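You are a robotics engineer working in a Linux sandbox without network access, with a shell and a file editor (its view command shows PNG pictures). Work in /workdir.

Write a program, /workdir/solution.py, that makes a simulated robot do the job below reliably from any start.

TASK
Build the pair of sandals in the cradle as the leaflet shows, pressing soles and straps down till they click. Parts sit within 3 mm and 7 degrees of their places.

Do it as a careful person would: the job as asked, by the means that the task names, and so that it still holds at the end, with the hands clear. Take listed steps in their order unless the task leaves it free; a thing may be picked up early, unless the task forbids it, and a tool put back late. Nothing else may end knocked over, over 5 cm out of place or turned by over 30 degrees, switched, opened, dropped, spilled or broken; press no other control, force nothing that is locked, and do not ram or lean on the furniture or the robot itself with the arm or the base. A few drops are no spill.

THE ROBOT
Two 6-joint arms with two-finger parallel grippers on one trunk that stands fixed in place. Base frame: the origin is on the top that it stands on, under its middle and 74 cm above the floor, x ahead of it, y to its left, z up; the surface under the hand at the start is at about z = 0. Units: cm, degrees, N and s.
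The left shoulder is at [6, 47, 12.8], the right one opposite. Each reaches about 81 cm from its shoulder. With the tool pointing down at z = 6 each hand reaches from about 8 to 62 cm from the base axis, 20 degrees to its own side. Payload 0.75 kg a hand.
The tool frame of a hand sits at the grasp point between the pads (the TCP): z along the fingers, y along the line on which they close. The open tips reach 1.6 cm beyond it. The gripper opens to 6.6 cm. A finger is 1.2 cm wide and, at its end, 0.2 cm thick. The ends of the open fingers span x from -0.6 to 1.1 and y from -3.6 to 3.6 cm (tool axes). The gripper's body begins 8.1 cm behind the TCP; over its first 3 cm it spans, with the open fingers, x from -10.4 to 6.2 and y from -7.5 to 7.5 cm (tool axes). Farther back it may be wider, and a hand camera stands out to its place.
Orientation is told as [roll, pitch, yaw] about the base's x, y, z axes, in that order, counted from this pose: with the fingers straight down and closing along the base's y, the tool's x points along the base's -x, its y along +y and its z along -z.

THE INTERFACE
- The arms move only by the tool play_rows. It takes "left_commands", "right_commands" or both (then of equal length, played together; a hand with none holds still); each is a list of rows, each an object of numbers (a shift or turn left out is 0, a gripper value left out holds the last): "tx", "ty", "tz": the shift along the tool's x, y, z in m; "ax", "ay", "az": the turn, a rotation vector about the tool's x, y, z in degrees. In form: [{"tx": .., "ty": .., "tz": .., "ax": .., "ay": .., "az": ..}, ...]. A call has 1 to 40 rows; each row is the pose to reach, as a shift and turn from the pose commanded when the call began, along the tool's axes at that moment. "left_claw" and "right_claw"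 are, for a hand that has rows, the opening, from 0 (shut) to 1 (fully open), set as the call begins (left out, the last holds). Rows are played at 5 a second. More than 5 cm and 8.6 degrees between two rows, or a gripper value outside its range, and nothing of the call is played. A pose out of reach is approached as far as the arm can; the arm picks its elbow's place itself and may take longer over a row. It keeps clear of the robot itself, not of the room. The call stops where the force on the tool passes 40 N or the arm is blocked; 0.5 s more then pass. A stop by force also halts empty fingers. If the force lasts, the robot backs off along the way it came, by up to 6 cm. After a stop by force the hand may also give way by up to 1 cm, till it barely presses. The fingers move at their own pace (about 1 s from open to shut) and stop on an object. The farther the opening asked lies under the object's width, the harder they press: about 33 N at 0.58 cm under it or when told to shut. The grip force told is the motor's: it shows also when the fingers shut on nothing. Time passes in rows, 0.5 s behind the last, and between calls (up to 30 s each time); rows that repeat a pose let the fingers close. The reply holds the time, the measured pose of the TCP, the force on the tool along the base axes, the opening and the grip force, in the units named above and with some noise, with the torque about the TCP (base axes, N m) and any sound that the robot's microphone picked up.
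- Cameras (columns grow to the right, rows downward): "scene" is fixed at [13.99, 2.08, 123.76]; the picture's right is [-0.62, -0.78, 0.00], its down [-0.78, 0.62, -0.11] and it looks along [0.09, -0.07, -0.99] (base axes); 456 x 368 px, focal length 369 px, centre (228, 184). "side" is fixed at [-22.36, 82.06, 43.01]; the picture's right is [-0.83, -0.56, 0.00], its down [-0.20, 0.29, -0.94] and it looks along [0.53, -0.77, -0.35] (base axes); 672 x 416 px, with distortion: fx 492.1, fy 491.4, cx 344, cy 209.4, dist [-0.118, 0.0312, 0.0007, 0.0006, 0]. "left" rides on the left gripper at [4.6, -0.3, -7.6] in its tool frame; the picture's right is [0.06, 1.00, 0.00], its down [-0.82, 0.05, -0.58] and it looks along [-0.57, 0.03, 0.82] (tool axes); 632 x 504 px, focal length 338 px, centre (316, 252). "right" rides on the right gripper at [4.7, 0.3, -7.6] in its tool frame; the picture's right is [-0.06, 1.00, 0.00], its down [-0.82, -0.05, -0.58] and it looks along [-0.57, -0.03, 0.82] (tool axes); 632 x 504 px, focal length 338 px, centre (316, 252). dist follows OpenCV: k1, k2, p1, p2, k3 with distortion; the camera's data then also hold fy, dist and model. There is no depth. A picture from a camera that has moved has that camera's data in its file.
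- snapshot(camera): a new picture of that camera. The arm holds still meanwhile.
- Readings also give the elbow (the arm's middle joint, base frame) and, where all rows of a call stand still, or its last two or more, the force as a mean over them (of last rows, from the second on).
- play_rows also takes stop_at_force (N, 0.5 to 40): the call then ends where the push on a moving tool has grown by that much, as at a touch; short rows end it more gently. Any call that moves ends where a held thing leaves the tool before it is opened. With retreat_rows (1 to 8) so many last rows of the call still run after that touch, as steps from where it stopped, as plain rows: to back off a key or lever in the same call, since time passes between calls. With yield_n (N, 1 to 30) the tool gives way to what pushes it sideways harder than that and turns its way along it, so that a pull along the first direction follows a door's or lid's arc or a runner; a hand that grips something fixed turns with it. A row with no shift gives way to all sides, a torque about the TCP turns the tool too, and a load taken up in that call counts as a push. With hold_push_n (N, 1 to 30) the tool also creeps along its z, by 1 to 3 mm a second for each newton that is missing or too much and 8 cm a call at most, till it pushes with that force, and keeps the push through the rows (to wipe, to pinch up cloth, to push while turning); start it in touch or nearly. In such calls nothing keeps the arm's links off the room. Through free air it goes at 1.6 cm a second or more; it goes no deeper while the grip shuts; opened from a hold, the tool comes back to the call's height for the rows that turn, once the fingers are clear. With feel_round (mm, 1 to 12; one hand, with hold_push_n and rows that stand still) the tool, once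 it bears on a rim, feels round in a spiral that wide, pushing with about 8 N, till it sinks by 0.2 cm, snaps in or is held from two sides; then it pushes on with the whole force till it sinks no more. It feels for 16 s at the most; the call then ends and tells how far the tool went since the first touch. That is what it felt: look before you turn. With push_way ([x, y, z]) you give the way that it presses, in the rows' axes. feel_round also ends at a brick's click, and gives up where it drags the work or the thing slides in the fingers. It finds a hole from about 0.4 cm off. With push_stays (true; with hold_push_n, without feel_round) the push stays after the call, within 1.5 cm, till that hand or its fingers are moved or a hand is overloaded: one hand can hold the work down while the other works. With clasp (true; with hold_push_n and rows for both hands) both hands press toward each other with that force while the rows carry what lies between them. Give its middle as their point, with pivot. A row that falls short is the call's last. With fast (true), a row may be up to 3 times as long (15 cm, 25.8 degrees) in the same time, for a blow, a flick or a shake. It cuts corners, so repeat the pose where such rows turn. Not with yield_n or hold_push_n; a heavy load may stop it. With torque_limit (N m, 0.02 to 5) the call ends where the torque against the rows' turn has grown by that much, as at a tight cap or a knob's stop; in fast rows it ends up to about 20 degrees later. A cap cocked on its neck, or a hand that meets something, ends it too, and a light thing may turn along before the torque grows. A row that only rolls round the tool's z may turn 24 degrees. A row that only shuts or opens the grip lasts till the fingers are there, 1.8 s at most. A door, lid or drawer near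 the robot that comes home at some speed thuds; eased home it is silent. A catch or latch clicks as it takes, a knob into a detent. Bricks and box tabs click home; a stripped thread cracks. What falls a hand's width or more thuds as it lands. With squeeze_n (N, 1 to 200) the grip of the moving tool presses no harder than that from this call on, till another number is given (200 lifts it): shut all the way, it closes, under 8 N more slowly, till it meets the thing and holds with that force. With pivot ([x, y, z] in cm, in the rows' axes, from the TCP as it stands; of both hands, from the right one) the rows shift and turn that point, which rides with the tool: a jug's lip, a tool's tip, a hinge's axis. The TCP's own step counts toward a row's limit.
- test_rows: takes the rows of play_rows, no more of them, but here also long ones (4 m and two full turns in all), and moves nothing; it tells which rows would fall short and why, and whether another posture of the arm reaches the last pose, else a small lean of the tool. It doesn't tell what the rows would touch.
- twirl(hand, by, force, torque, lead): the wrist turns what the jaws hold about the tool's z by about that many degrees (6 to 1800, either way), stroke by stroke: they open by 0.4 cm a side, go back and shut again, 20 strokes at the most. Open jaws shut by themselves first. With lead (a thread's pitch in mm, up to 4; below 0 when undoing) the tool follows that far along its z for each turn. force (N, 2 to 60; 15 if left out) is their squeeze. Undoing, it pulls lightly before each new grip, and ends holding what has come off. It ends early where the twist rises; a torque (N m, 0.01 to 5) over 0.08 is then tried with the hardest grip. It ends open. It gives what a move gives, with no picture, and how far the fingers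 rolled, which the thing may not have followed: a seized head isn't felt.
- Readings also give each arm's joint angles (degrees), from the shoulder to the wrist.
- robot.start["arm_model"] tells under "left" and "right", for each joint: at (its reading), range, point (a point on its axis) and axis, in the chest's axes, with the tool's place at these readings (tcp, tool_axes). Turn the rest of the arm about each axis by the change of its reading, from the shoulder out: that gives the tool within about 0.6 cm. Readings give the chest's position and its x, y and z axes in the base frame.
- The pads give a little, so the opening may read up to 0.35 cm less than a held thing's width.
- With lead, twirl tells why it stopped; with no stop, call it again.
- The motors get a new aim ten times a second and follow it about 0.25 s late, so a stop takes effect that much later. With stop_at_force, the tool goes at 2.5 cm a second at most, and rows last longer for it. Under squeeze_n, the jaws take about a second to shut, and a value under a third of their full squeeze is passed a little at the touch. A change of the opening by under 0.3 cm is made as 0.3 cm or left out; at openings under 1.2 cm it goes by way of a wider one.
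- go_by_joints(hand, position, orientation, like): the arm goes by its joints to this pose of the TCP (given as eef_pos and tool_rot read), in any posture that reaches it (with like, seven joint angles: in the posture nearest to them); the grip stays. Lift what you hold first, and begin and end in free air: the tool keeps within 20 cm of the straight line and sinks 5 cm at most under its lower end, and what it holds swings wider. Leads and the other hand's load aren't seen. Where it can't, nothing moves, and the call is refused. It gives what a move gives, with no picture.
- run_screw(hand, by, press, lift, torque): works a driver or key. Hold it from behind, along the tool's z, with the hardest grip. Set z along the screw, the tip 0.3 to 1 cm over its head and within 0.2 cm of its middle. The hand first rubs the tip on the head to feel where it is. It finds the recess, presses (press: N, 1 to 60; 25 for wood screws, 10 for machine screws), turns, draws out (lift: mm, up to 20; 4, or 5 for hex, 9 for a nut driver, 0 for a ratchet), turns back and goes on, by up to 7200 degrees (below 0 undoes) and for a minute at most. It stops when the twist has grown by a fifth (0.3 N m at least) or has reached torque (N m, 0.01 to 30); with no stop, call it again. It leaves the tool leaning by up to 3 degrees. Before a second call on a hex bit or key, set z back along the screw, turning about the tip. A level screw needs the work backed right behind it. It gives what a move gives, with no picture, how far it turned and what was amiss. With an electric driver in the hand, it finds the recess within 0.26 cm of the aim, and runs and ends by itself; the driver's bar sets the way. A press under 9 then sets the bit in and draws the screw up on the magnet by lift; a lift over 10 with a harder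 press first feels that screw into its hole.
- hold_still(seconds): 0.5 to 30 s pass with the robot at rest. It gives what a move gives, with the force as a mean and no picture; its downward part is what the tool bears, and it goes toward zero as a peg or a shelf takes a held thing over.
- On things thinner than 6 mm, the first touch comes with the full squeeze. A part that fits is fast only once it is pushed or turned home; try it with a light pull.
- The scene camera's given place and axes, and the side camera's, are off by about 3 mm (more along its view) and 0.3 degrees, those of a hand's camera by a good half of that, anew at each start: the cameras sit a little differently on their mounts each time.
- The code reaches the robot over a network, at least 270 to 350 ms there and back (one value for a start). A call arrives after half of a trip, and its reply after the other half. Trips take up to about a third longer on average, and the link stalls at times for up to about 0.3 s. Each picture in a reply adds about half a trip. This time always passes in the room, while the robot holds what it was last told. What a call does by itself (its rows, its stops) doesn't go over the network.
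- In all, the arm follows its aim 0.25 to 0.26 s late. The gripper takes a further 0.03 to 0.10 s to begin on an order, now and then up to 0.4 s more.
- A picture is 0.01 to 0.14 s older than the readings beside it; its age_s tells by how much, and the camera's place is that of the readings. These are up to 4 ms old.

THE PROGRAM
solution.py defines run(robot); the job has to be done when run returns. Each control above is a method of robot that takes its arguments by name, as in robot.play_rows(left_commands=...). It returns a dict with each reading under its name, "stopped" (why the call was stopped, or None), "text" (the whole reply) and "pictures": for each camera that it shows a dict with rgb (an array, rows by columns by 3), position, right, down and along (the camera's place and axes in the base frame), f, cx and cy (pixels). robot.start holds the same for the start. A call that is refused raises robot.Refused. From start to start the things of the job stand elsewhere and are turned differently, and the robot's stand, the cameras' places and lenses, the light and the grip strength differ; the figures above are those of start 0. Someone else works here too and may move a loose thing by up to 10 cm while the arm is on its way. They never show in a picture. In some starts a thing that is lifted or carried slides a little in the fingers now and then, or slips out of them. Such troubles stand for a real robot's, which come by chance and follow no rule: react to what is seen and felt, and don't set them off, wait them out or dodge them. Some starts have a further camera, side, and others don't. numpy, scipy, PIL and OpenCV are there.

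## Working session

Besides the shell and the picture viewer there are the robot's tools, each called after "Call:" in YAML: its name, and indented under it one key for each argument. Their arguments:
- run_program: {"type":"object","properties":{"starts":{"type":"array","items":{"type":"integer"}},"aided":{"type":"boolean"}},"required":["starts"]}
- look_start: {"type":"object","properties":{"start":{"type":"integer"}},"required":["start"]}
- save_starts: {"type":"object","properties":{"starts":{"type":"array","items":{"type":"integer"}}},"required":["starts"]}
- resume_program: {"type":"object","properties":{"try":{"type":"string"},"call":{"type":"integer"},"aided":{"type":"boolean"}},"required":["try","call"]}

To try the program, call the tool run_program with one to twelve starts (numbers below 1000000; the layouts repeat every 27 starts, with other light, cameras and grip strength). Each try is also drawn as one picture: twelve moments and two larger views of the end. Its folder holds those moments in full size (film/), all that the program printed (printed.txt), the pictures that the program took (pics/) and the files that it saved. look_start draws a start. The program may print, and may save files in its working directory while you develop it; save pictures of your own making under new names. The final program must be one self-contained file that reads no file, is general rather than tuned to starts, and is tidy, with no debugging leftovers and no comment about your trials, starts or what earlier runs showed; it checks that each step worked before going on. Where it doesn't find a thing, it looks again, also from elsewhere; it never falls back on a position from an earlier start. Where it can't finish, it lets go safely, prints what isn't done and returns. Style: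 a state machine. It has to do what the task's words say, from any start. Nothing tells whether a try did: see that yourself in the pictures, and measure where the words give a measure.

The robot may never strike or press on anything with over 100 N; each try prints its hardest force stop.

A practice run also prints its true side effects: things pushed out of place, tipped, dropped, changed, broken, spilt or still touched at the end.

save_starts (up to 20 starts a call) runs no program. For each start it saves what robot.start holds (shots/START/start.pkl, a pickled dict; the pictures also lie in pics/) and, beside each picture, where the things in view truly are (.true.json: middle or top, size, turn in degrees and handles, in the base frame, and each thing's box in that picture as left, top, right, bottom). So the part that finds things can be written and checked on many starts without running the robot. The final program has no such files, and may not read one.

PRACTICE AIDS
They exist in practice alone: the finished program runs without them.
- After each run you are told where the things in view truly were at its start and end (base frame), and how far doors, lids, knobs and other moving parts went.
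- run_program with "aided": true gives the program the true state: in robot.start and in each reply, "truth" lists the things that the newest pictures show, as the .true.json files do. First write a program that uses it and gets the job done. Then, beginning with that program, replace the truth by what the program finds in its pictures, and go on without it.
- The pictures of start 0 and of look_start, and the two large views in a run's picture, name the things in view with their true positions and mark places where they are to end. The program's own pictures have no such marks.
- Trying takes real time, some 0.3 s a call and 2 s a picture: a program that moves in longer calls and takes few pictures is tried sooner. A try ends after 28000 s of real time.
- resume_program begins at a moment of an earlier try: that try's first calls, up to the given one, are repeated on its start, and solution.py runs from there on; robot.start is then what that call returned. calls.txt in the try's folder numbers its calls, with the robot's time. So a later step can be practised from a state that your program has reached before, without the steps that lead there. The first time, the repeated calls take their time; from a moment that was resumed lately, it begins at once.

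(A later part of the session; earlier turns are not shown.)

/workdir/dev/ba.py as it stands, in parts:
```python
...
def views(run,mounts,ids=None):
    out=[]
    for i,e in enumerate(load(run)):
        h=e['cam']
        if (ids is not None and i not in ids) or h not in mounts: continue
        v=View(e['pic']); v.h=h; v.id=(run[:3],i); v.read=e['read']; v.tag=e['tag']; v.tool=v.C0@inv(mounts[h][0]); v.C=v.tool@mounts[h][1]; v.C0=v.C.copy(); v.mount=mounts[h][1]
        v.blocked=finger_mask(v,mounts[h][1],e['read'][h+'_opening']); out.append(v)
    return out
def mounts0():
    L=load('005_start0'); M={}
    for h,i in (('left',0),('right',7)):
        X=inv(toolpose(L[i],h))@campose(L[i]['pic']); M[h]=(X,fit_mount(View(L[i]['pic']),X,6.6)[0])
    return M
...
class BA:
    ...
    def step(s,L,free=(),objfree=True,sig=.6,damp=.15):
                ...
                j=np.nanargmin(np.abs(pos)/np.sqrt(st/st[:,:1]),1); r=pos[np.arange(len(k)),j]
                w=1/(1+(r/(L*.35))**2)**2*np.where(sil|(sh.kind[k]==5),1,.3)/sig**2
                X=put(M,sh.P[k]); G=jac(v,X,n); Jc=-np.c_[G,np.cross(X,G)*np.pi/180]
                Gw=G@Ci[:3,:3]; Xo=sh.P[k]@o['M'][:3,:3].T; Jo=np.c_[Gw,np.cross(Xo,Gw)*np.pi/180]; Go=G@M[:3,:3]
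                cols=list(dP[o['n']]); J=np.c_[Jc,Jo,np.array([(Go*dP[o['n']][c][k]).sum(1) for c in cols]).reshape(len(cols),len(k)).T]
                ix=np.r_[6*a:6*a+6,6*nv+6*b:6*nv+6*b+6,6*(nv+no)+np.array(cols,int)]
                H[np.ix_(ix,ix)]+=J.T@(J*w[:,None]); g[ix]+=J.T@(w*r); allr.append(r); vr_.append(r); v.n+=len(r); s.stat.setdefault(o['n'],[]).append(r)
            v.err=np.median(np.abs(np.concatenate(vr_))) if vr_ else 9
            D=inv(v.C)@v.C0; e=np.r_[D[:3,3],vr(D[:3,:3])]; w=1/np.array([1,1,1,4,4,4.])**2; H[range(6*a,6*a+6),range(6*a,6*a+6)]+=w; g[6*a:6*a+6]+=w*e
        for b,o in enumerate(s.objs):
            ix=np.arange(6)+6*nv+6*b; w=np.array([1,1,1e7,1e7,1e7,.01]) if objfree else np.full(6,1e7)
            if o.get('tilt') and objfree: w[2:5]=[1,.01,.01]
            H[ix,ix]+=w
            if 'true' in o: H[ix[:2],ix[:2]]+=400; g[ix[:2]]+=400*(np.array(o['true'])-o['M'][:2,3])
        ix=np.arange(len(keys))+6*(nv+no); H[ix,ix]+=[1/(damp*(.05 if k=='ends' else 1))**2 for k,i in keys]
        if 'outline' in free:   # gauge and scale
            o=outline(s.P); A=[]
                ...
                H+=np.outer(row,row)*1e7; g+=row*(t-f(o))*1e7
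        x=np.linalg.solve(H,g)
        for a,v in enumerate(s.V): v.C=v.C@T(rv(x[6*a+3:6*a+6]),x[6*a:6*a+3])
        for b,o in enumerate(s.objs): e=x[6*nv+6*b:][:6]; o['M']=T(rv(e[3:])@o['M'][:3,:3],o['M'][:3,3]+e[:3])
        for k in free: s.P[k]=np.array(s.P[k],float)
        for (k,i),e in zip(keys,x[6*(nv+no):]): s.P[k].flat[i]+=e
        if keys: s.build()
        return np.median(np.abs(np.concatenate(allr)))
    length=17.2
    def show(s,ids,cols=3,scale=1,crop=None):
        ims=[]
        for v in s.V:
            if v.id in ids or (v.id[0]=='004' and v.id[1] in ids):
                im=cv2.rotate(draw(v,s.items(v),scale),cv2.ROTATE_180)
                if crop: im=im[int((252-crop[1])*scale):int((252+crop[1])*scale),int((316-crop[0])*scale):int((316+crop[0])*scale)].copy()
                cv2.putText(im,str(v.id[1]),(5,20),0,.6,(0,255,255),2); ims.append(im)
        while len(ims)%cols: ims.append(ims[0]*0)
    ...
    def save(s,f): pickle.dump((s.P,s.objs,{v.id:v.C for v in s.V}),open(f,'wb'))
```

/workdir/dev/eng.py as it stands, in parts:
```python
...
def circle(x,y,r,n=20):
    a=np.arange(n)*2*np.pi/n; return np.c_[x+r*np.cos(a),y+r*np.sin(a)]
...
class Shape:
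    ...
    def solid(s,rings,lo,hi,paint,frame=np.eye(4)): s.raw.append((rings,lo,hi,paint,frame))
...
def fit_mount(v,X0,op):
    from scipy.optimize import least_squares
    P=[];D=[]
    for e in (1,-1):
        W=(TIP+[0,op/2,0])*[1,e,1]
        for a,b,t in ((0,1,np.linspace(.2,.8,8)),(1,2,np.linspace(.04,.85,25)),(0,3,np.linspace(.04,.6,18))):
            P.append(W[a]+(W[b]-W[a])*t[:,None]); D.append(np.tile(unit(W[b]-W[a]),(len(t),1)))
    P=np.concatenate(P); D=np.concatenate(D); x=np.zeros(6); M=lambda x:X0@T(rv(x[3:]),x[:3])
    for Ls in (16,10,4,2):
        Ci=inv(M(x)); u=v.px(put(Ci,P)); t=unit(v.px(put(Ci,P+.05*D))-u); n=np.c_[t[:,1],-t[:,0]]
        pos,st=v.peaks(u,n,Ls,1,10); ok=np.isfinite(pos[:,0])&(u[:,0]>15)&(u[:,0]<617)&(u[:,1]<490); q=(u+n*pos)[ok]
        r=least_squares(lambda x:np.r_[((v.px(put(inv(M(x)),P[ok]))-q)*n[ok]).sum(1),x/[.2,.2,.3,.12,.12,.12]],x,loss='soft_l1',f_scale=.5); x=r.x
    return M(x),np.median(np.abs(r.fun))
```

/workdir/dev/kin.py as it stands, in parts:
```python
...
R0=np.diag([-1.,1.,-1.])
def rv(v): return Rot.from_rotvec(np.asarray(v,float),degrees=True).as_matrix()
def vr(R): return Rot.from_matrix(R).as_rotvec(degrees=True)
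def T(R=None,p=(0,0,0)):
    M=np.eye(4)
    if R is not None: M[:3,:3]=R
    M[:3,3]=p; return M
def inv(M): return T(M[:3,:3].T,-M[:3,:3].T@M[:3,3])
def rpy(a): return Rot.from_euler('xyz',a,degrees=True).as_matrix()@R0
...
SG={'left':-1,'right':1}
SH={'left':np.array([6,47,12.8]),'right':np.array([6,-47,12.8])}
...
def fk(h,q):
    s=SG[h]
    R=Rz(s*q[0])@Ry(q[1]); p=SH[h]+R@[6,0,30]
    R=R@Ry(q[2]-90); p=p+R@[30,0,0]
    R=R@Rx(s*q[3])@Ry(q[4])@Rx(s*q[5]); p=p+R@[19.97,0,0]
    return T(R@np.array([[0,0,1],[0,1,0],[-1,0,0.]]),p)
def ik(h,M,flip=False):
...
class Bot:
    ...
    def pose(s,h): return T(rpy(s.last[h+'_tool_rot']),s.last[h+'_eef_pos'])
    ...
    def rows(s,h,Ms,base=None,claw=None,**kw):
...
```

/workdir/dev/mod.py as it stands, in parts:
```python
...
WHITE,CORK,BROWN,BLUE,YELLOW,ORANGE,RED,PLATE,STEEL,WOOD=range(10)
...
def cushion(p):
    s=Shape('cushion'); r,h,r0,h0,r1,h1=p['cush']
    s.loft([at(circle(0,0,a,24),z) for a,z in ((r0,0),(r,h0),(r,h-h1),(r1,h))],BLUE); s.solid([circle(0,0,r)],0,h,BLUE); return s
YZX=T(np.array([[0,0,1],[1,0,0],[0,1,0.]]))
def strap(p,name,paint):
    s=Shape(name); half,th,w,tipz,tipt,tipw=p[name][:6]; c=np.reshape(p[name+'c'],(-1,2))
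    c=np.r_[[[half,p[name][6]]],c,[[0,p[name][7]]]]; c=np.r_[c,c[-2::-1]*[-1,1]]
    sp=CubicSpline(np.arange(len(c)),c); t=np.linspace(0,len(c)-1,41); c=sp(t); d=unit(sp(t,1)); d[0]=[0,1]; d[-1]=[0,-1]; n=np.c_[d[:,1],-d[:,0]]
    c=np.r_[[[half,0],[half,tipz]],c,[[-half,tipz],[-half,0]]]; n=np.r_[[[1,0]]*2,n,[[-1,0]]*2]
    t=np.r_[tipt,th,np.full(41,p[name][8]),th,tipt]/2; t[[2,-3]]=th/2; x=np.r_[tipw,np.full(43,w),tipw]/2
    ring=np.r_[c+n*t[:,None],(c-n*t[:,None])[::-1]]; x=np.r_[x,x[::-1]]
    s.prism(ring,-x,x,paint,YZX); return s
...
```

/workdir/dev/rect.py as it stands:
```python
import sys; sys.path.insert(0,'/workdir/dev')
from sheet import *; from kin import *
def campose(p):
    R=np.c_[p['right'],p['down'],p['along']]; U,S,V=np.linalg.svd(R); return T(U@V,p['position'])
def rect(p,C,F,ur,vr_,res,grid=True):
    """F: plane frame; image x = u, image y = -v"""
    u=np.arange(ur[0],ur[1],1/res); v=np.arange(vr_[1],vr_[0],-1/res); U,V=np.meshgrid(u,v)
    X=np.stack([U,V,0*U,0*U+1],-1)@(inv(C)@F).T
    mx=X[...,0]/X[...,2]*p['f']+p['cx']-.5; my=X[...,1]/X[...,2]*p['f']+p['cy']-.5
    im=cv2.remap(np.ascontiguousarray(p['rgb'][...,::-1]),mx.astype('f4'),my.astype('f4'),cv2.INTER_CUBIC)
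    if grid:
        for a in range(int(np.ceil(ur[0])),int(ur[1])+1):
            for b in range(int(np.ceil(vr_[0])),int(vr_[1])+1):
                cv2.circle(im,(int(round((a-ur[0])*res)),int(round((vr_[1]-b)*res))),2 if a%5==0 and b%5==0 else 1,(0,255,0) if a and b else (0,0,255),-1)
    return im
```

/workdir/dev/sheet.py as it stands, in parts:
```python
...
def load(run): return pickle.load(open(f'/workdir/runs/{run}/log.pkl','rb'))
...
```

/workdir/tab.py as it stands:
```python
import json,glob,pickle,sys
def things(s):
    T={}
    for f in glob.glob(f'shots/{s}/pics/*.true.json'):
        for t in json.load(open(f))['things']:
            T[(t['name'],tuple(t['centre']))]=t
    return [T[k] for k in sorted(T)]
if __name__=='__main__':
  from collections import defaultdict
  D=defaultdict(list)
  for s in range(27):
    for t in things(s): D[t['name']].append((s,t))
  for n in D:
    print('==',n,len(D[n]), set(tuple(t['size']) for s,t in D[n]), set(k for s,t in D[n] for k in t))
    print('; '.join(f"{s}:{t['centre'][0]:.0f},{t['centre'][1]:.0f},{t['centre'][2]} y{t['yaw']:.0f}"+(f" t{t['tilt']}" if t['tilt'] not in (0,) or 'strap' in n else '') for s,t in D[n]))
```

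View /workdir/pics/a.png

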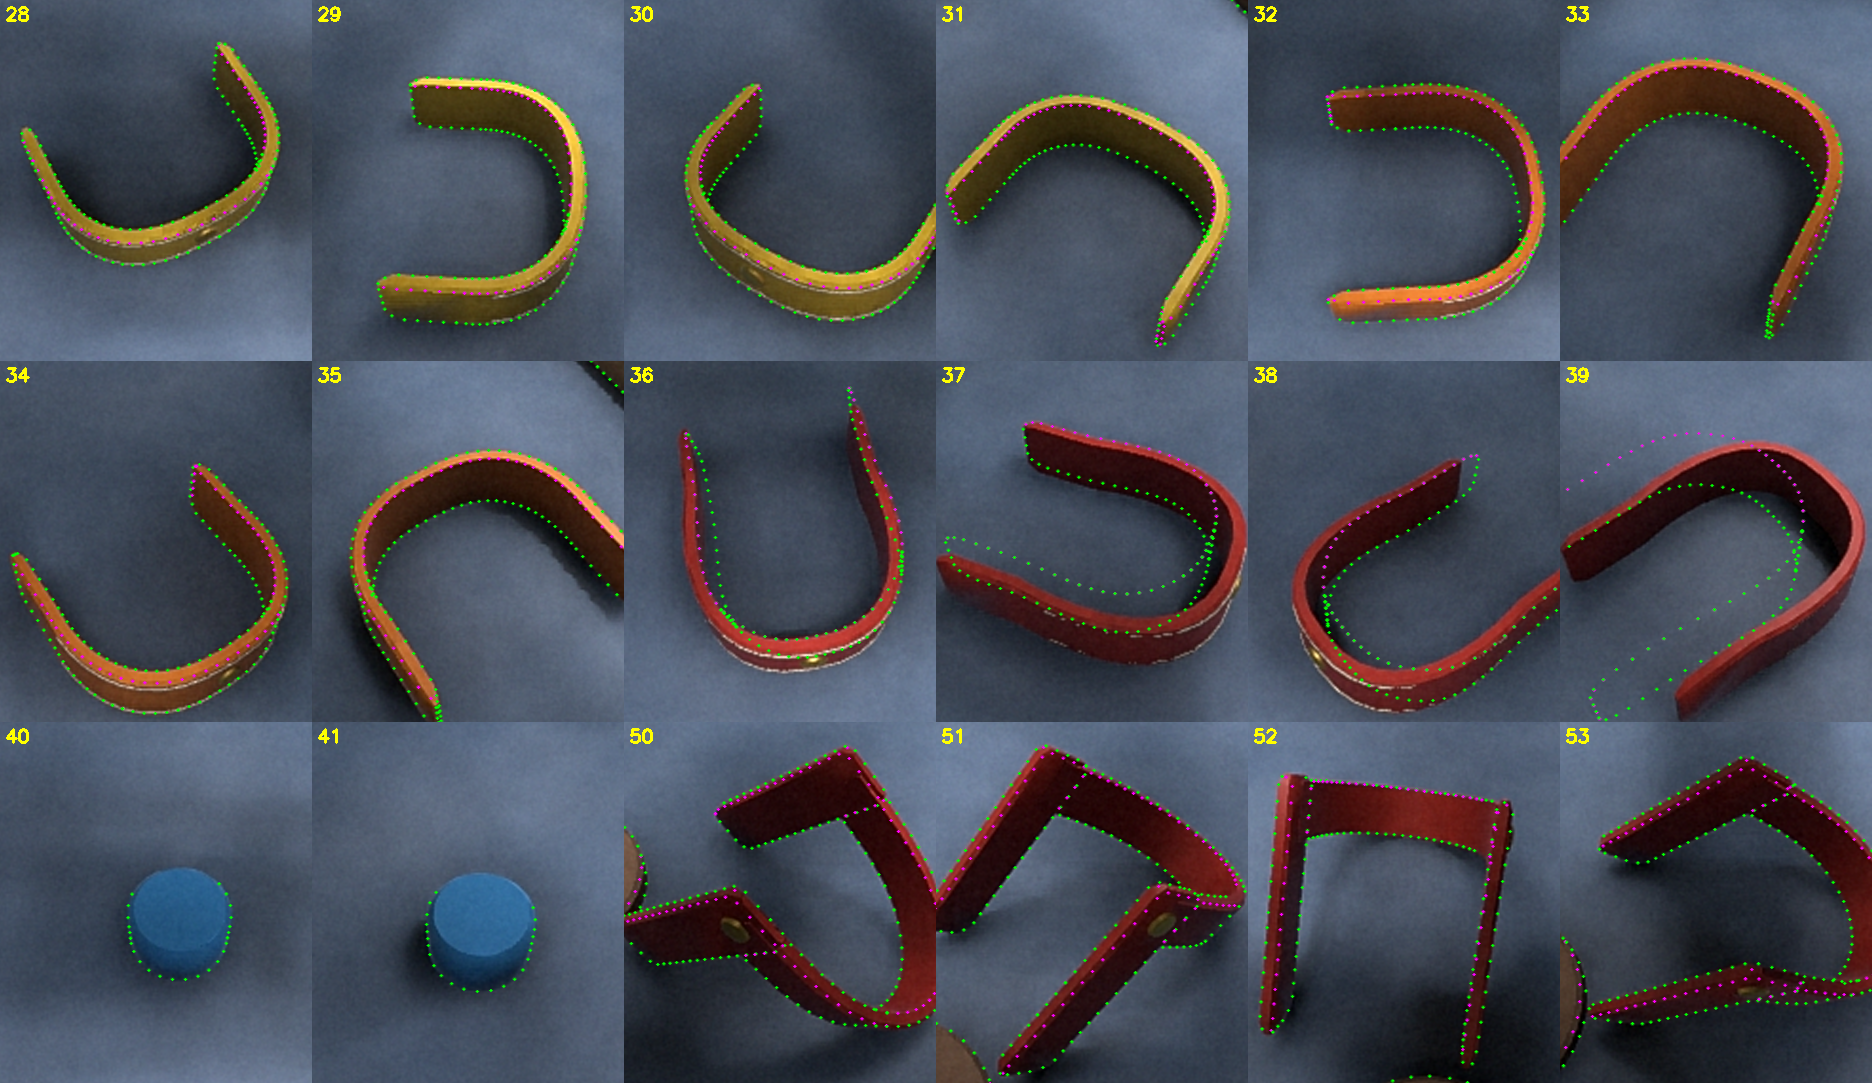

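```bash
cd /workdir/dev
python3 - <<'E'
s=open('mod.py').read()
s=s.replace("s.solid([circle(0,0,r)],0,h,BLUE)","s.solid([circle(0,0,r-.06)],.05,h-.05,BLUE)")
s=s.replace("half,th,w,tipz,tipt,tipw=p[name][:6]","half=p['slots'][{'toe':14,'middle':10,'ankle':6}[name]]; th,w,tipz,tipt,tipw,ta=p['band']")
s=s.replace("p[name][6]","p[name][0]").replace("p[name][7]","p[name][1]").replace("p[name][8]","ta")
open('mod.py','w').write(s)
s=open('ba.py').read()
s=s.replace("w=1/np.array([1,1,1,4,4,4.])**2","w=1/np.array(s.prior)**2").replace("    length=17.2","    prior=[1,1,1,4,4,4.]")
s+='''
from scipy.optimize import least_squares
def tq(h,q):
    s=SG[h]; out=[]
    def pe(q):
        R=Rz(s*q[0])@Ry(q[1]); e=R@[6,0,30]; F=fk(h,q); w=F[:3,3]-19.97*F[:3,2]-SH[h]
        return 1.3*e[2]*.7+1.2*(e[2]*.4+w[2]*.6)+1.2*(w[2]+8*F[2,2]-1.0*F[2,0])
    for j in range(6):
        d=np.zeros(6); d[j]=1e-3; out.append((pe(q+d)-pe(q))/np.radians(1e-3)/10)
    return np.array(out)
def model(h,q,x,t=None): return fk(h,q+x[:6]+x[6:12]*(tq(h,q) if t is None else t))@T(rv(x[15:18]),x[12:15])
def kinfit(V,skip=(),show=True):
  X={}
  for h in('left','right'):
    W=[v for v in V if v.h==h]; Q=[ik(h,v.tool) for v in W]; TQ=[tq(h,q) for q in Q]
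    if not W: continue
    def res(x):
        o=[]
        for v,q,t in zip(W,Q,TQ):
            D=inv(model(h,q,x,t))@v.C@inv(v.mount); o.append(np.r_[D[:3,3]*3,vr(D[:3,:3])]*(v.id[1] not in skip))
        return np.r_[np.ravel(o),x*np.r_[[.03]*6,[1]*6,[.1]*3,[.3]*3]]
    r=least_squares(res,np.zeros(18),loss='cauchy',f_scale=.4); E=r.fun[:-18].reshape(-1,6); X[h]=r.x
    if show: print(h,r.x.reshape(3,6),np.median(np.abs(E),0)/[3,3,3,1,1,1])
    for v,q,e in zip(W,Q,E): v.C0=model(h,q,r.x)@v.mount; v.kerr=e/[3,3,3,1,1,1]; v.q=q
  return X
'''
open('ba.py','w').write(s)
E
cat > ba4.py <<'E'
from ba import *
P,objs,Cs=pickle.load(open('ba3.pkl','rb'))
MO=mounts0(); V=views('004_start0',MO,set(range(67))-{49,48,54})
for v in V: v.C=Cs[v.id]
P['band']=[.28,1.55,.3,.1,1.25,.28]; P['toe']=[1.6,3.88]; P['middle']=[1.8,4.67]; P['ankle']=[1.85,5.65]; P['anklec']=[2.2,3.3,2.0,4.55,1.2,5.4]; P['opeg']=[.36,.42,.74,.18]
kinfit(V,range(32,40),False)
for v in V:
    if 36<=v.id[1]<40: v.C=v.C0.copy()
objs[10]['M']=T(Rz(190),[56.3,38.8,.8])@T(Ry(90))@T(None,[0,0,-2.9])
b=BA(P,objs,V); b.prior=[.03,.03,.03,.1,.1,.1]
for L in (10,8,6,5,4): e=b.step(L)
free=list(P)
for k in range(2):
  for L in (4,4,3,3,3,2,2,2,2): e=b.step(L,free,damp=.02)
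  kinfit(V,show=k)
print(e); b.save('ba4.pkl')
print(' '.join(f'{v.id[1]}:{v.err:.2f}' for v in V if v.err>.3))
for k in P:
    if k in('band','toe','toec','middle','middlec','ankle','anklec','heel','cush','opeg','h','post','rack','seat','wall'): print(k,np.array(P[k]))
print([(o['n'],np.median(np.abs(np.concatenate(b.stat[o['n']]))).round(2)) for o in objs])
for v in V:
    if np.abs(v.kerr*[3,3,3,1,1,1]).max()>.45: print(v.id[1],v.q.round(),v.kerr)
b.show([32,33,36,37,38,39,40,41],4,2.2,(100,95))
E
time python3 ba4.py
```

```text
left [[ 0.556 -0.156  0.132 -1.285 -0.719 -2.442]
 [ 0.    -0.003 -0.072  0.191 -0.005 -0.   ]
 [ 0.083 -0.041 -0.088 -0.03   0.062  0.024]] [0.014 0.019 0.033 0.041 0.068 0.029]
right [[-0.116 -1.26   1.223  3.062 -2.883  3.188]
 [ 0.    -0.03  -0.061 -0.063  0.007 -0.   ]
 [ 0.157  0.102 -0.254 -0.332 -0.132  0.03 ]] [0.045 0.066 0.03  0.101 0.076 0.074]
0.22512684017419815
0:0.32 30:0.31 32:0.46 33:0.37 34:0.34 36:0.35 37:0.32 38:0.34 39:0.31 61:0.34 63:0.32
h [0.835 1.357 0.655]
opeg [0.359 0.415 0.714 0.176]
cush [1.167 1.555 1.056 0.133 1.033 0.168]
toe [1.578 3.872]
toec [2.534 2.317 2.17  3.093 1.277 3.702]
middle [1.832 4.643]
middlec [2.484 2.8   2.103 3.767 1.229 4.466]
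ankle [1.906 5.625]
anklec [2.162 3.283 1.905 4.526 1.153 5.387]
heel [ 2.024  0.265  1.337  0.291  0.111  0.969  5.147  3.902  5.09   0.255 -4.341  0.   ]
wall [0.109 0.466 0.498]
seat [-0.016  5.549 -0.001]
rack [ 1.675 16.467  1.336  1.641  0.374]
post [-4.687 -3.834  4.101  0.581  4.082  0.516]
band [0.282 1.532 0.264 0.12  1.228 0.28 ]
[('outsole+', np.float64(0.3)), ('outsole-', np.float64(0.29)), ('midsole+', np.float64(0.15)), ('midsole-', np.float64(0.15)), ('footbed+', np.float64(0.21)), ('cushion', np.float64(0.21)), ('cradle', np.float64(0.25)), ('rack+', np.float64(0.22)), ('toe', np.float64(0.29)), ('middle', np.float64(0.33)), ('ankle', np.float64(0.32)), ('heel', np.float64(0.24))]
55 [ 24. -14. 121.   9.  96.  23.] [ 0.019 -0.175 -0.064  0.225  0.085  0.076]
61 [ 59.  -4. 126.  -8.  72. -28.] [-0.165  0.063  0.022 -0.116 -0.224  0.039]
62 [ 62. -11. 132.   5.  61.  58.] [ 0.052  0.153 -0.021  0.027  0.132 -0.061]
real	0m30.807s
user	0m43.655s
sys	0m0.390s
```

View /workdir/pics/a.png

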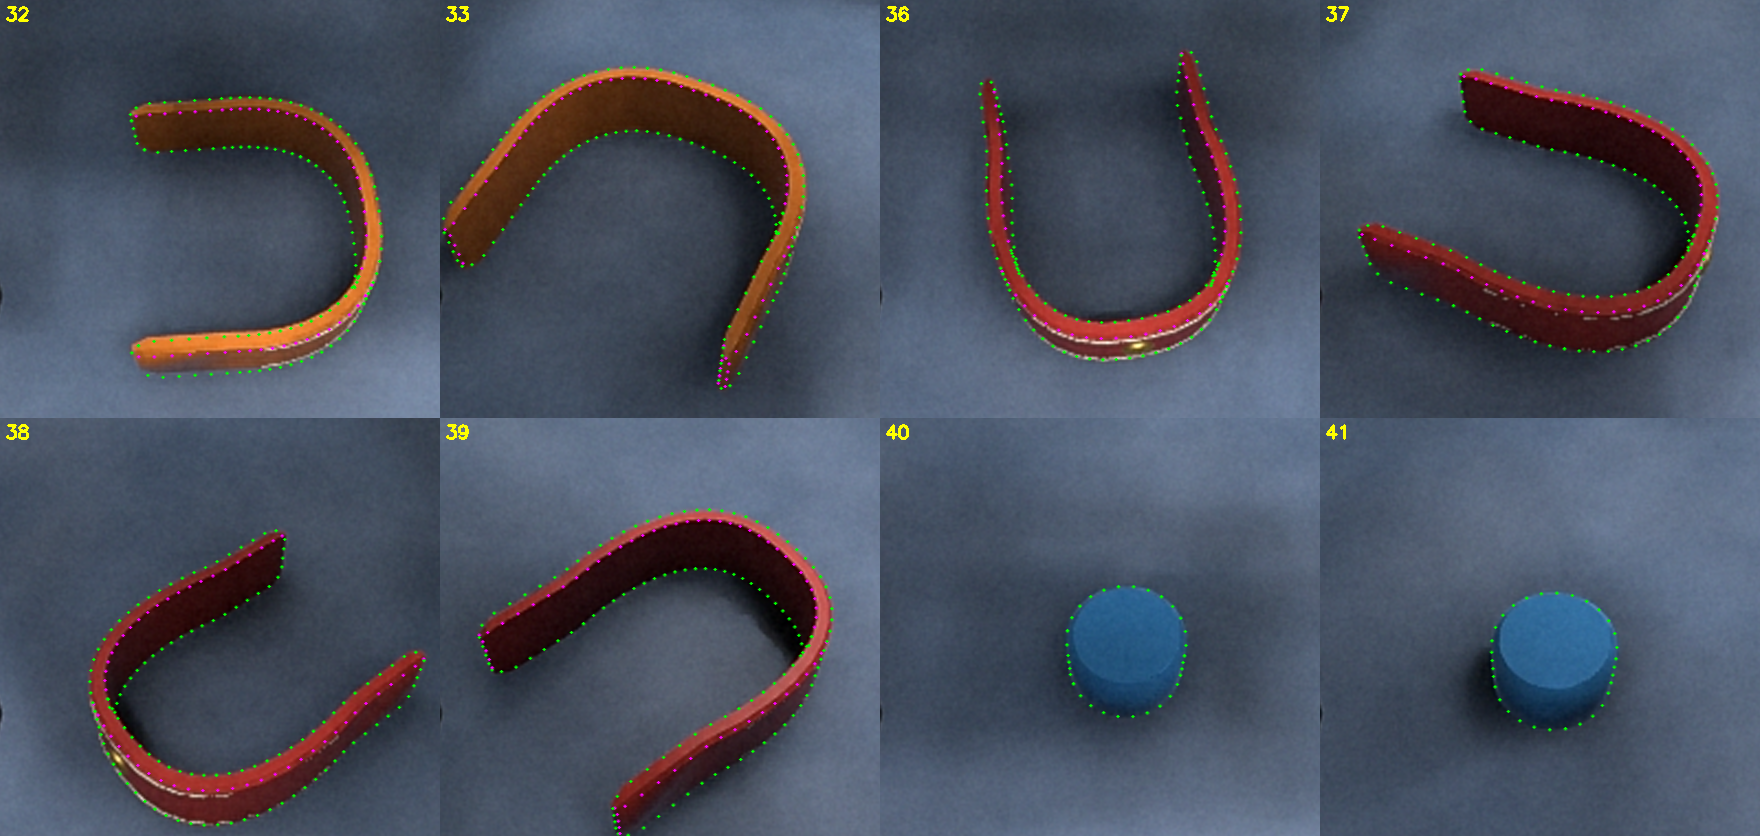

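```bash
cd /workdir/dev; cat > hy.py <<'E'
from ba import *
P,objs,Cs=pickle.load(open('ba4.pkl','rb'))
MO=mounts0(); V=views('004_start0',MO,set(range(67))-{49,48,54})
for v in V: v.C=Cs[v.id]
X=kinfit(V,show=False); pickle.dump((X,MO),open('cal0.pkl','wb'))
W=views('005_start0',MO,range(20,40))
for v in W: v.q=ik(v.h,v.tool); v.C0=model(v.h,v.q,X[v.h])@v.mount; v.C=v.C0.copy()
b=BA(P,objs,W)
for L in (6,4,3,2,2): e=b.step(L,objfree=False)
for v in W:
    A=v.C@inv(v.mount); B=v.C0@inv(v.mount); print(v.tag,(A[:3,3]-B[:3,3])*10,vr(A[:3,:3]@B[:3,:3].T).round(2),(ik('left',A@inv(T(rv(X['left'][15:]),X['left'][12:15])))-ik('left',B@inv(T(rv(X['left'][15:]),X['left'][12:15])))).round(2))
ims=[]
for s in (0,5,15,22):
    p=pickle.load(open(f'../shots/{s}/start.pkl','rb'))['pictures']['scene']; ims.append(rect(p,campose(p),T(Rz(-90),[0,0,0]),(-80,80),(-20,85),5.8,False))
    for x in range(-20,90,10):
        for y in range(-80,90,10): cv2.circle(ims[-1],(int((80-y)*5.8),int((85-x)*5.8)),2,(0,255,0) if x and y else (0,0,255),-1)
cv2.imwrite('../pics/a.png',np.vstack([np.hstack(ims[:2]),np.hstack(ims[2:])]))
E
python3 hy.py; cd ..; python3 -c "
from tab import things
for s in (1,10,11): print([t for t in things(s) if 'leaf' in t['name']])"
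```

```text
arr [ 0.244 -0.034 -0.395] [0.11 0.16 0.  ] [-0.08  0.12 -0.16  0.17  0.13 -0.19]
fixed [ 0.084 -0.032 -0.337] [ 0.15  0.07 -0.01] [-0.02  0.12 -0.16  0.07  0.17 -0.12]
big 0 3 [ 0.133 -0.091 -0.091] [0.1  0.06 0.04] [-0.02  0.11 -0.17  0.05  0.18 -0.06]
big 0 -3 [ 0.259  0.042 -0.425] [0.14 0.13 0.03] [-0.06  0.13 -0.17  0.13  0.17 -0.15]
big 0 -3 [ 0.063 -0.138 -0.728] [ 0.19  0.05 -0.02] [-0.01  0.18 -0.17  0.05  0.15 -0.11]
big 0 3 [ 0.183 -0.008 -0.462] [0.12 0.12 0.02] [-0.05  0.12 -0.14  0.12  0.13 -0.13]
big 1 3 [ 0.111  0.163 -0.344] [ 0.07  0.07 -0.  ] [-0.04  0.04 -0.02  0.07  0.03 -0.09]
big 1 -3 [ 0.026 -0.075 -0.417] [ 0.13  0.12 -0.  ] [-0.03  0.12 -0.15  0.12  0.14 -0.14]
big 1 -3 [ 0.219  0.268 -0.541] [ 0.05  0.05 -0.06] [-0.05  0.01  0.07  0.05 -0.06 -0.11]
big 1 3 [ 0.3    0.01  -0.301] [0.11 0.11 0.  ] [-0.07  0.11 -0.15  0.12  0.13 -0.16]
big 2 3 [-0.201 -0.21  -0.234] [ 0.09  0.11 -0.03] [-0.    0.1  -0.15  0.11  0.13 -0.13]
big 2 -3 [-0.015 -0.12  -0.214] [0.12 0.08 0.  ] [-0.01  0.11 -0.16  0.09  0.16 -0.1 ]
big 2 -3 [ 0.204 -0.067 -0.494] [0.17 0.11 0.07] [-0.04  0.17 -0.23  0.13  0.23 -0.11]
big 2 3 [ 0.264 -0.145 -0.257] [0.14 0.1  0.02] [-0.05  0.15 -0.22  0.11  0.2  -0.15]
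[{'name': 'sandal leaflet', 'centre': [62.4, -0.2, 13.3], 'size': [42.0, 19.3, 26.5], 'yaw': -90.0, 'tilt': 0, 'foot_top_z': [0.0, 26.5], 'box': [9, 273, 494, 504]}]
[{'name': 'sandal leaflet', 'centre': [61.7, -0.4, 13.3], 'size': [42.0, 19.3, 26.5], 'yaw': -90.0, 'tilt': 0, 'foot_top_z': [0.0, 26.5], 'box': [0, 267, 434, 504]}]
[{'name': 'sandal leaflet', 'centre': [61.9, 2.7, 13.3], 'size': [42.0, 19.3, 26.5], 'yaw': -90.0, 'tilt': 0, 'foot_top_z': [0.0, 26.5], 'box': [0, 278, 396, 504]}]
```

View /workdir/pics/a.png

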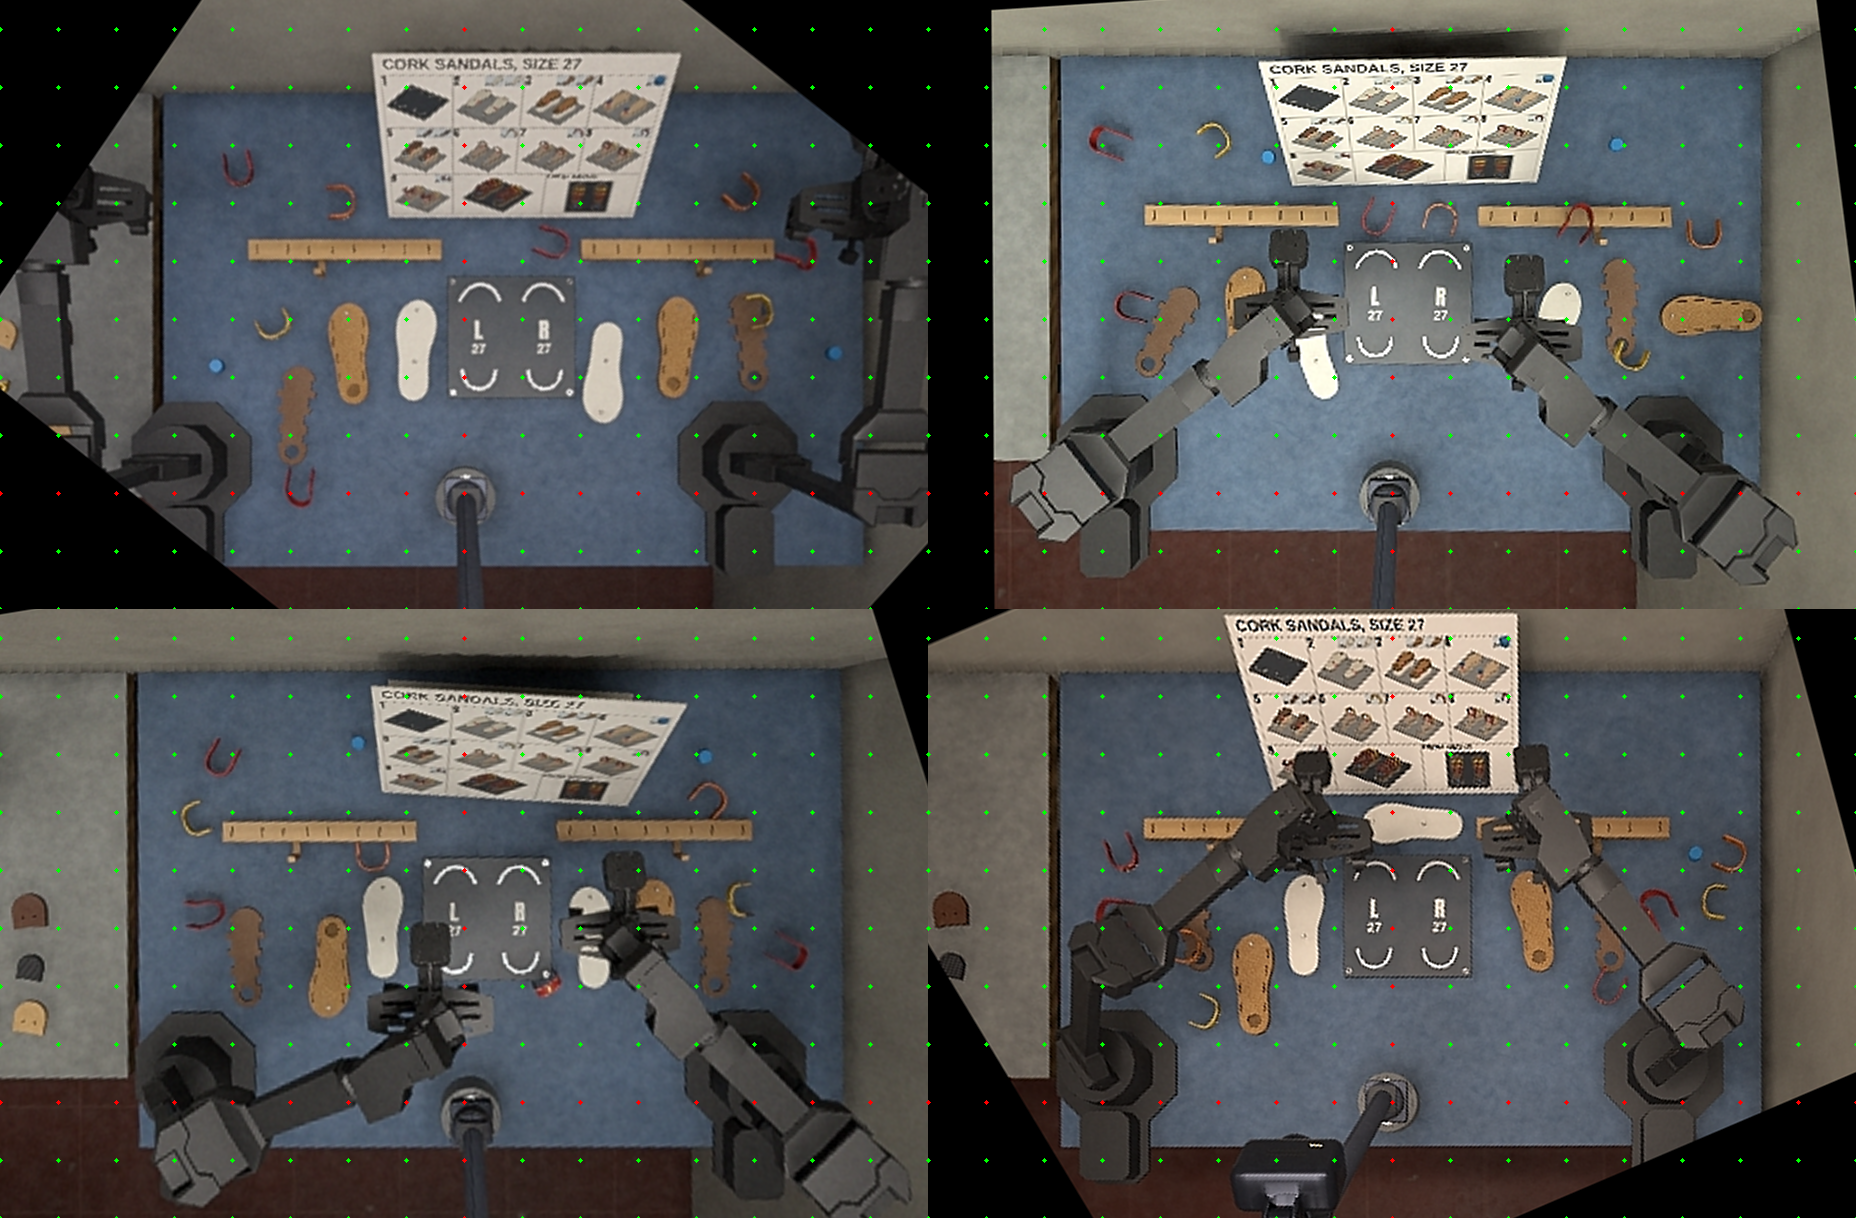

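```bash
cd /workdir
cat > solution.py <<'E'
import sys,pickle; sys.path.insert(0,'/workdir/dev')
from kin import *
def run(robot):
    b=Bot(robot); rng=np.random.default_rng(1); log=[]
    for h,s in (('left',1),('right',-1)):
        p=[30,s*40,24]; b.last=robot.go_by_joints(hand=h,position=p,orientation=[0,0,0]); cmd=T(R0,p)
        def go(q,n=None,hold=0):
            nonlocal cmd
            q0=ik(h,cmd); n=n or int(np.ceil(max(np.abs(q-q0).max()/3,1)))
            Ms=[fk(h,q0+(q-q0)*k/n) for k in range(1,n+1)]; Ms+=Ms[-1:]*hold
            b.rows(h,Ms,cmd); cmd=Ms[-1]; log.append((h,q,ik(h,b.pose(h)),b.last[h+'_contact_force'],b.last['t'],b.last['stopped'],tag))
        for p,a in [([30,s*40,20],[0,0,0]),([28,s*5,14],[0,0,0]),([30,s*3,12],[0,-40,0]),([58,s*40,14],[0,-10,0]),([20,s*25,14],[0,0,0])]:
            q=ik(h,T(rpy(a),p)); tag='far'; go(q)
            for k in range(4):
                sg=rng.choice([-1,1],6) if k%2==0 else -sg
                tag='pre'; go(q-sg*3); tag='in'; go(q,3); tag='wait'; go(q,5)
            tag='dither'; A=np.array([.6,1.6,1.6,.8,.9,.7]); Ms=[fk(h,q+A*f) for f in (1,1,-.8,-.8,.6,.6,-.45,-.45,.3,.3,0)]
            b.rows(h,Ms,cmd); cmd=Ms[-1]; log.append((h,q,ik(h,b.pose(h)),b.last[h+'_contact_force'],b.last['t'],b.last['stopped'],tag))
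        tag='far'; go(ik(h,T(R0,[30,s*45,24])))
    pickle.dump(log,open('log.pkl','wb'))
E
```

```text
(no output)
```

Call:
run_program:
  starts: [0,1,2]

```text
start 0: the program ran to its end; ended at 261 s after 144 calls; force stops 0; side effects: none; picture: runs/006_start0/film.png
truly, at the start (base frame, cm): left outsole middle [25.0, 8.5, 0.8], turned -3.0 degrees; heel cushion middle [22.3, 42.5, 0.8], turned -6.0 degrees; right outsole middle [21.1, -24.1, 0.8], turned 175.0 degrees; heel cushion middle [24.3, -63.4, 0.8], turned -152.0 degrees; left cork midsole middle [24.4, 19.6, 0.9], turned 5.0 degrees; left footbed middle [13.8, 29.2, 0.4], turned -4.0 degrees; heel strap middle [1.5, 28.0, 0.9], turned 0.0 degrees; ankle strap middle [56.3, 38.8, 0.8], turned 138.0 degrees; middle strap middle [50.5, 21.3, 0.8], turned 147.0 degrees; toe strap middle [29.3, 32.6, 0.8], turned 53.0 degrees; right cork midsole middle [25.4, -36.2, 0.9], turned -5.0 degrees; right footbed middle [26.4, -49.3, 0.4], turned 5.0 degrees; heel strap middle [41.2, -57.1, 0.9], turned 57.0 degrees; ankle strap middle [43.3, -15.0, 0.8], turned -165.0 degrees; middle strap middle [51.7, -47.8, 0.8], turned 104.0 degrees; toe strap middle [31.5, -50.3, 1.5], turned 58.0 degrees
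truly, at the end (base frame, cm): left outsole middle [25.0, 8.5, 0.8], turned -3.0 degrees; heel cushion middle [22.3, 42.5, 0.8], turned -6.0 degrees; right outsole middle [21.1, -24.1, 0.8], turned 175.0 degrees; heel cushion middle [24.3, -63.4, 0.8], turned -152.0 degrees; left cork midsole middle [24.4, 19.6, 0.9], turned 5.0 degrees; left footbed middle [13.8, 29.2, 0.4], turned -4.0 degrees; heel strap middle [1.5, 28.0, 0.9], turned 0.0 degrees; ankle strap middle [56.3, 38.8, 0.8], turned 138.0 degrees; middle strap middle [50.5, 21.3, 0.8], turned 147.0 degrees; toe strap middle [29.3, 32.6, 0.8], turned 53.0 degrees; right cork midsole middle [25.4, -36.2, 0.9], turned -5.0 degrees; right footbed middle [26.4, -49.3, 0.4], turned 5.0 degrees; heel strap middle [41.2, -57.1, 0.9], turned 57.0 degrees; ankle strap middle [43.3, -15.0, 0.8], turned -165.0 degrees; middle strap middle [51.7, -47.8, 0.8], turned 104.0 degrees; toe strap middle [31.5, -50.3, 1.5], turned 58.0 degrees

start 1: the program ran to its end; ended at 273 s after 144 calls; force stops 0; side effects: none; picture: runs/006_start1/film.png
truly, at the start (base frame, cm): left outsole middle [28.9, 14.8, 0.8], turned -5.0 degrees; heel cushion middle [50.4, 35.3, 0.8], turned -11.0 degrees; right outsole middle [29.1, -20.4, 0.8], turned -2.0 degrees; left cork midsole middle [25.6, 24.6, 0.9], turned 3.0 degrees; left footbed middle [26.3, 36.8, 0.4], turned -4.0 degrees; heel strap middle [53.5, 27.5, 0.9], turned -123.0 degrees; ankle strap middle [60.2, 34.9, 0.8], turned 133.0 degrees; middle strap middle [45.5, 5.0, 0.8], turned 48.0 degrees; toe strap middle [29.5, 50.6, 0.8], turned 64.0 degrees; right cork midsole middle [30.7, -30.7, 0.9], turned 0.0 degrees; right footbed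 middle [24.6, -41.3, 0.4], turned -12.0 degrees; heel strap middle [45.0, -59.2, 0.9], turned 161.0 degrees; ankle strap middle [25.7, -39.5, 1.6], turned 77.0 degrees; middle strap middle [59.3, -37.7, 0.8], turned -137.0 degrees; toe strap middle [23.9, -52.4, 0.8], turned 8.0 degrees; sandal leaflet middle [62.4, -0.2, 13.3], turned -90.0 degrees
truly, at the end (base frame, cm): left outsole middle [28.9, 14.8, 0.8], turned -5.0 degrees; heel cushion middle [50.4, 35.3, 0.8], turned -11.0 degrees; right outsole middle [29.1, -20.4, 0.8], turned -2.0 degrees; heel cushion middle [46.7, -52.1, 0.8], turned -86.0 degrees; left cork midsole middle [25.6, 24.6, 0.9], turned 3.0 degrees; left footbed middle [26.3, 36.8, 0.4], turned -4.0 degrees; heel strap middle [53.5, 27.5, 0.9], turned -123.0 degrees; ankle strap middle [60.2, 34.9, 0.8], turned 133.0 degrees; middle strap middle [45.5, 5.0, 0.8], turned 48.0 degrees; toe strap middle [29.5, 50.6, 0.8], turned 64.0 degrees; right cork midsole middle [30.7, -30.7, 0.9], turned 0.0 degrees; right footbed middle [24.6, -41.3, 0.4], turned -12.0 degrees; heel strap middle [45.0, -59.2, 0.9], turned 161.0 degrees; ankle strap middle [25.7, -39.5, 1.6], turned 77.0 degrees; middle strap middle [59.3, -37.7, 0.8], turned -137.0 degrees; toe strap middle [23.9, -52.4, 0.8], turned 8.0 degrees

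start 2: the program ran to its end; ended at 265 s after 144 calls; force stops 0; side effects: none; picture: runs/006_start2/film.png
truly, at the start (base frame, cm): left outsole middle [26.9, 13.2, 0.8], turned -18.0 degrees; heel cushion middle [27.7, 41.3, 0.8], turned 85.0 degrees; right outsole middle [27.8, -19.5, 0.8], turned -6.0 degrees; heel cushion middle [39.4, -59.7, 0.8], turned -167.0 degrees; left cork midsole middle [30.0, 24.4, 0.9], turned 2.0 degrees; left footbed middle [28.3, 33.7, 0.4], turned -1.0 degrees; heel strap middle [36.1, 42.2, 0.9], turned 129.0 degrees; ankle strap middle [54.3, 42.8, 0.8], turned 50.0 degrees; middle strap middle [56.7, 26.1, 0.8], turned -123.0 degrees; toe strap middle [42.4, 18.7, 0.8], turned 5.0 degrees; right cork midsole middle [18.2, -31.5, 0.9], turned -4.0 degrees; right footbed middle [26.0, -43.0, 0.4], turned -11.0 degrees; heel strap middle [24.6, -44.8, 1.4], turned 175.0 degrees; ankle strap middle [63.0, -42.7, 0.8], turned 107.0 degrees; middle strap middle [29.0, -53.1, 0.8], turned -94.0 degrees; toe strap middle [19.7, -54.7, 0.8], turned 64.0 degrees
truly, at the end (base frame, cm): left outsole middle [26.9, 13.2, 0.8], turned -18.0 degrees; heel cushion middle [27.7, 41.3, 0.8], turned 85.0 degrees; right outsole middle [27.8, -19.5, 0.8], turned -6.0 degrees; heel cushion middle [39.4, -59.7, 0.8], turned -167.0 degrees; left cork midsole middle [30.0, 24.4, 0.9], turned 2.0 degrees; left footbed middle [28.3, 33.7, 0.4], turned -1.0 degrees; heel strap middle [36.1, 42.2, 0.9], turned 129.0 degrees; ankle strap middle [54.3, 42.8, 0.8], turned 50.0 degrees; middle strap middle [56.7, 26.1, 0.8], turned -123.0 degrees; toe strap middle [42.4, 18.7, 0.8], turned 5.0 degrees; right cork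 midsole middle [18.2, -31.5, 0.9], turned -4.0 degrees; right footbed middle [26.0, -43.0, 0.4], turned -11.0 degrees; heel strap middle [24.6, -44.8, 1.4], turned 175.0 degrees; ankle strap middle [63.0, -42.7, 0.8], turned 107.0 degrees; middle strap middle [29.0, -53.1, 0.8], turned -94.0 degrees; toe strap middle [19.7, -54.7, 0.8], turned 64.0 degrees
```

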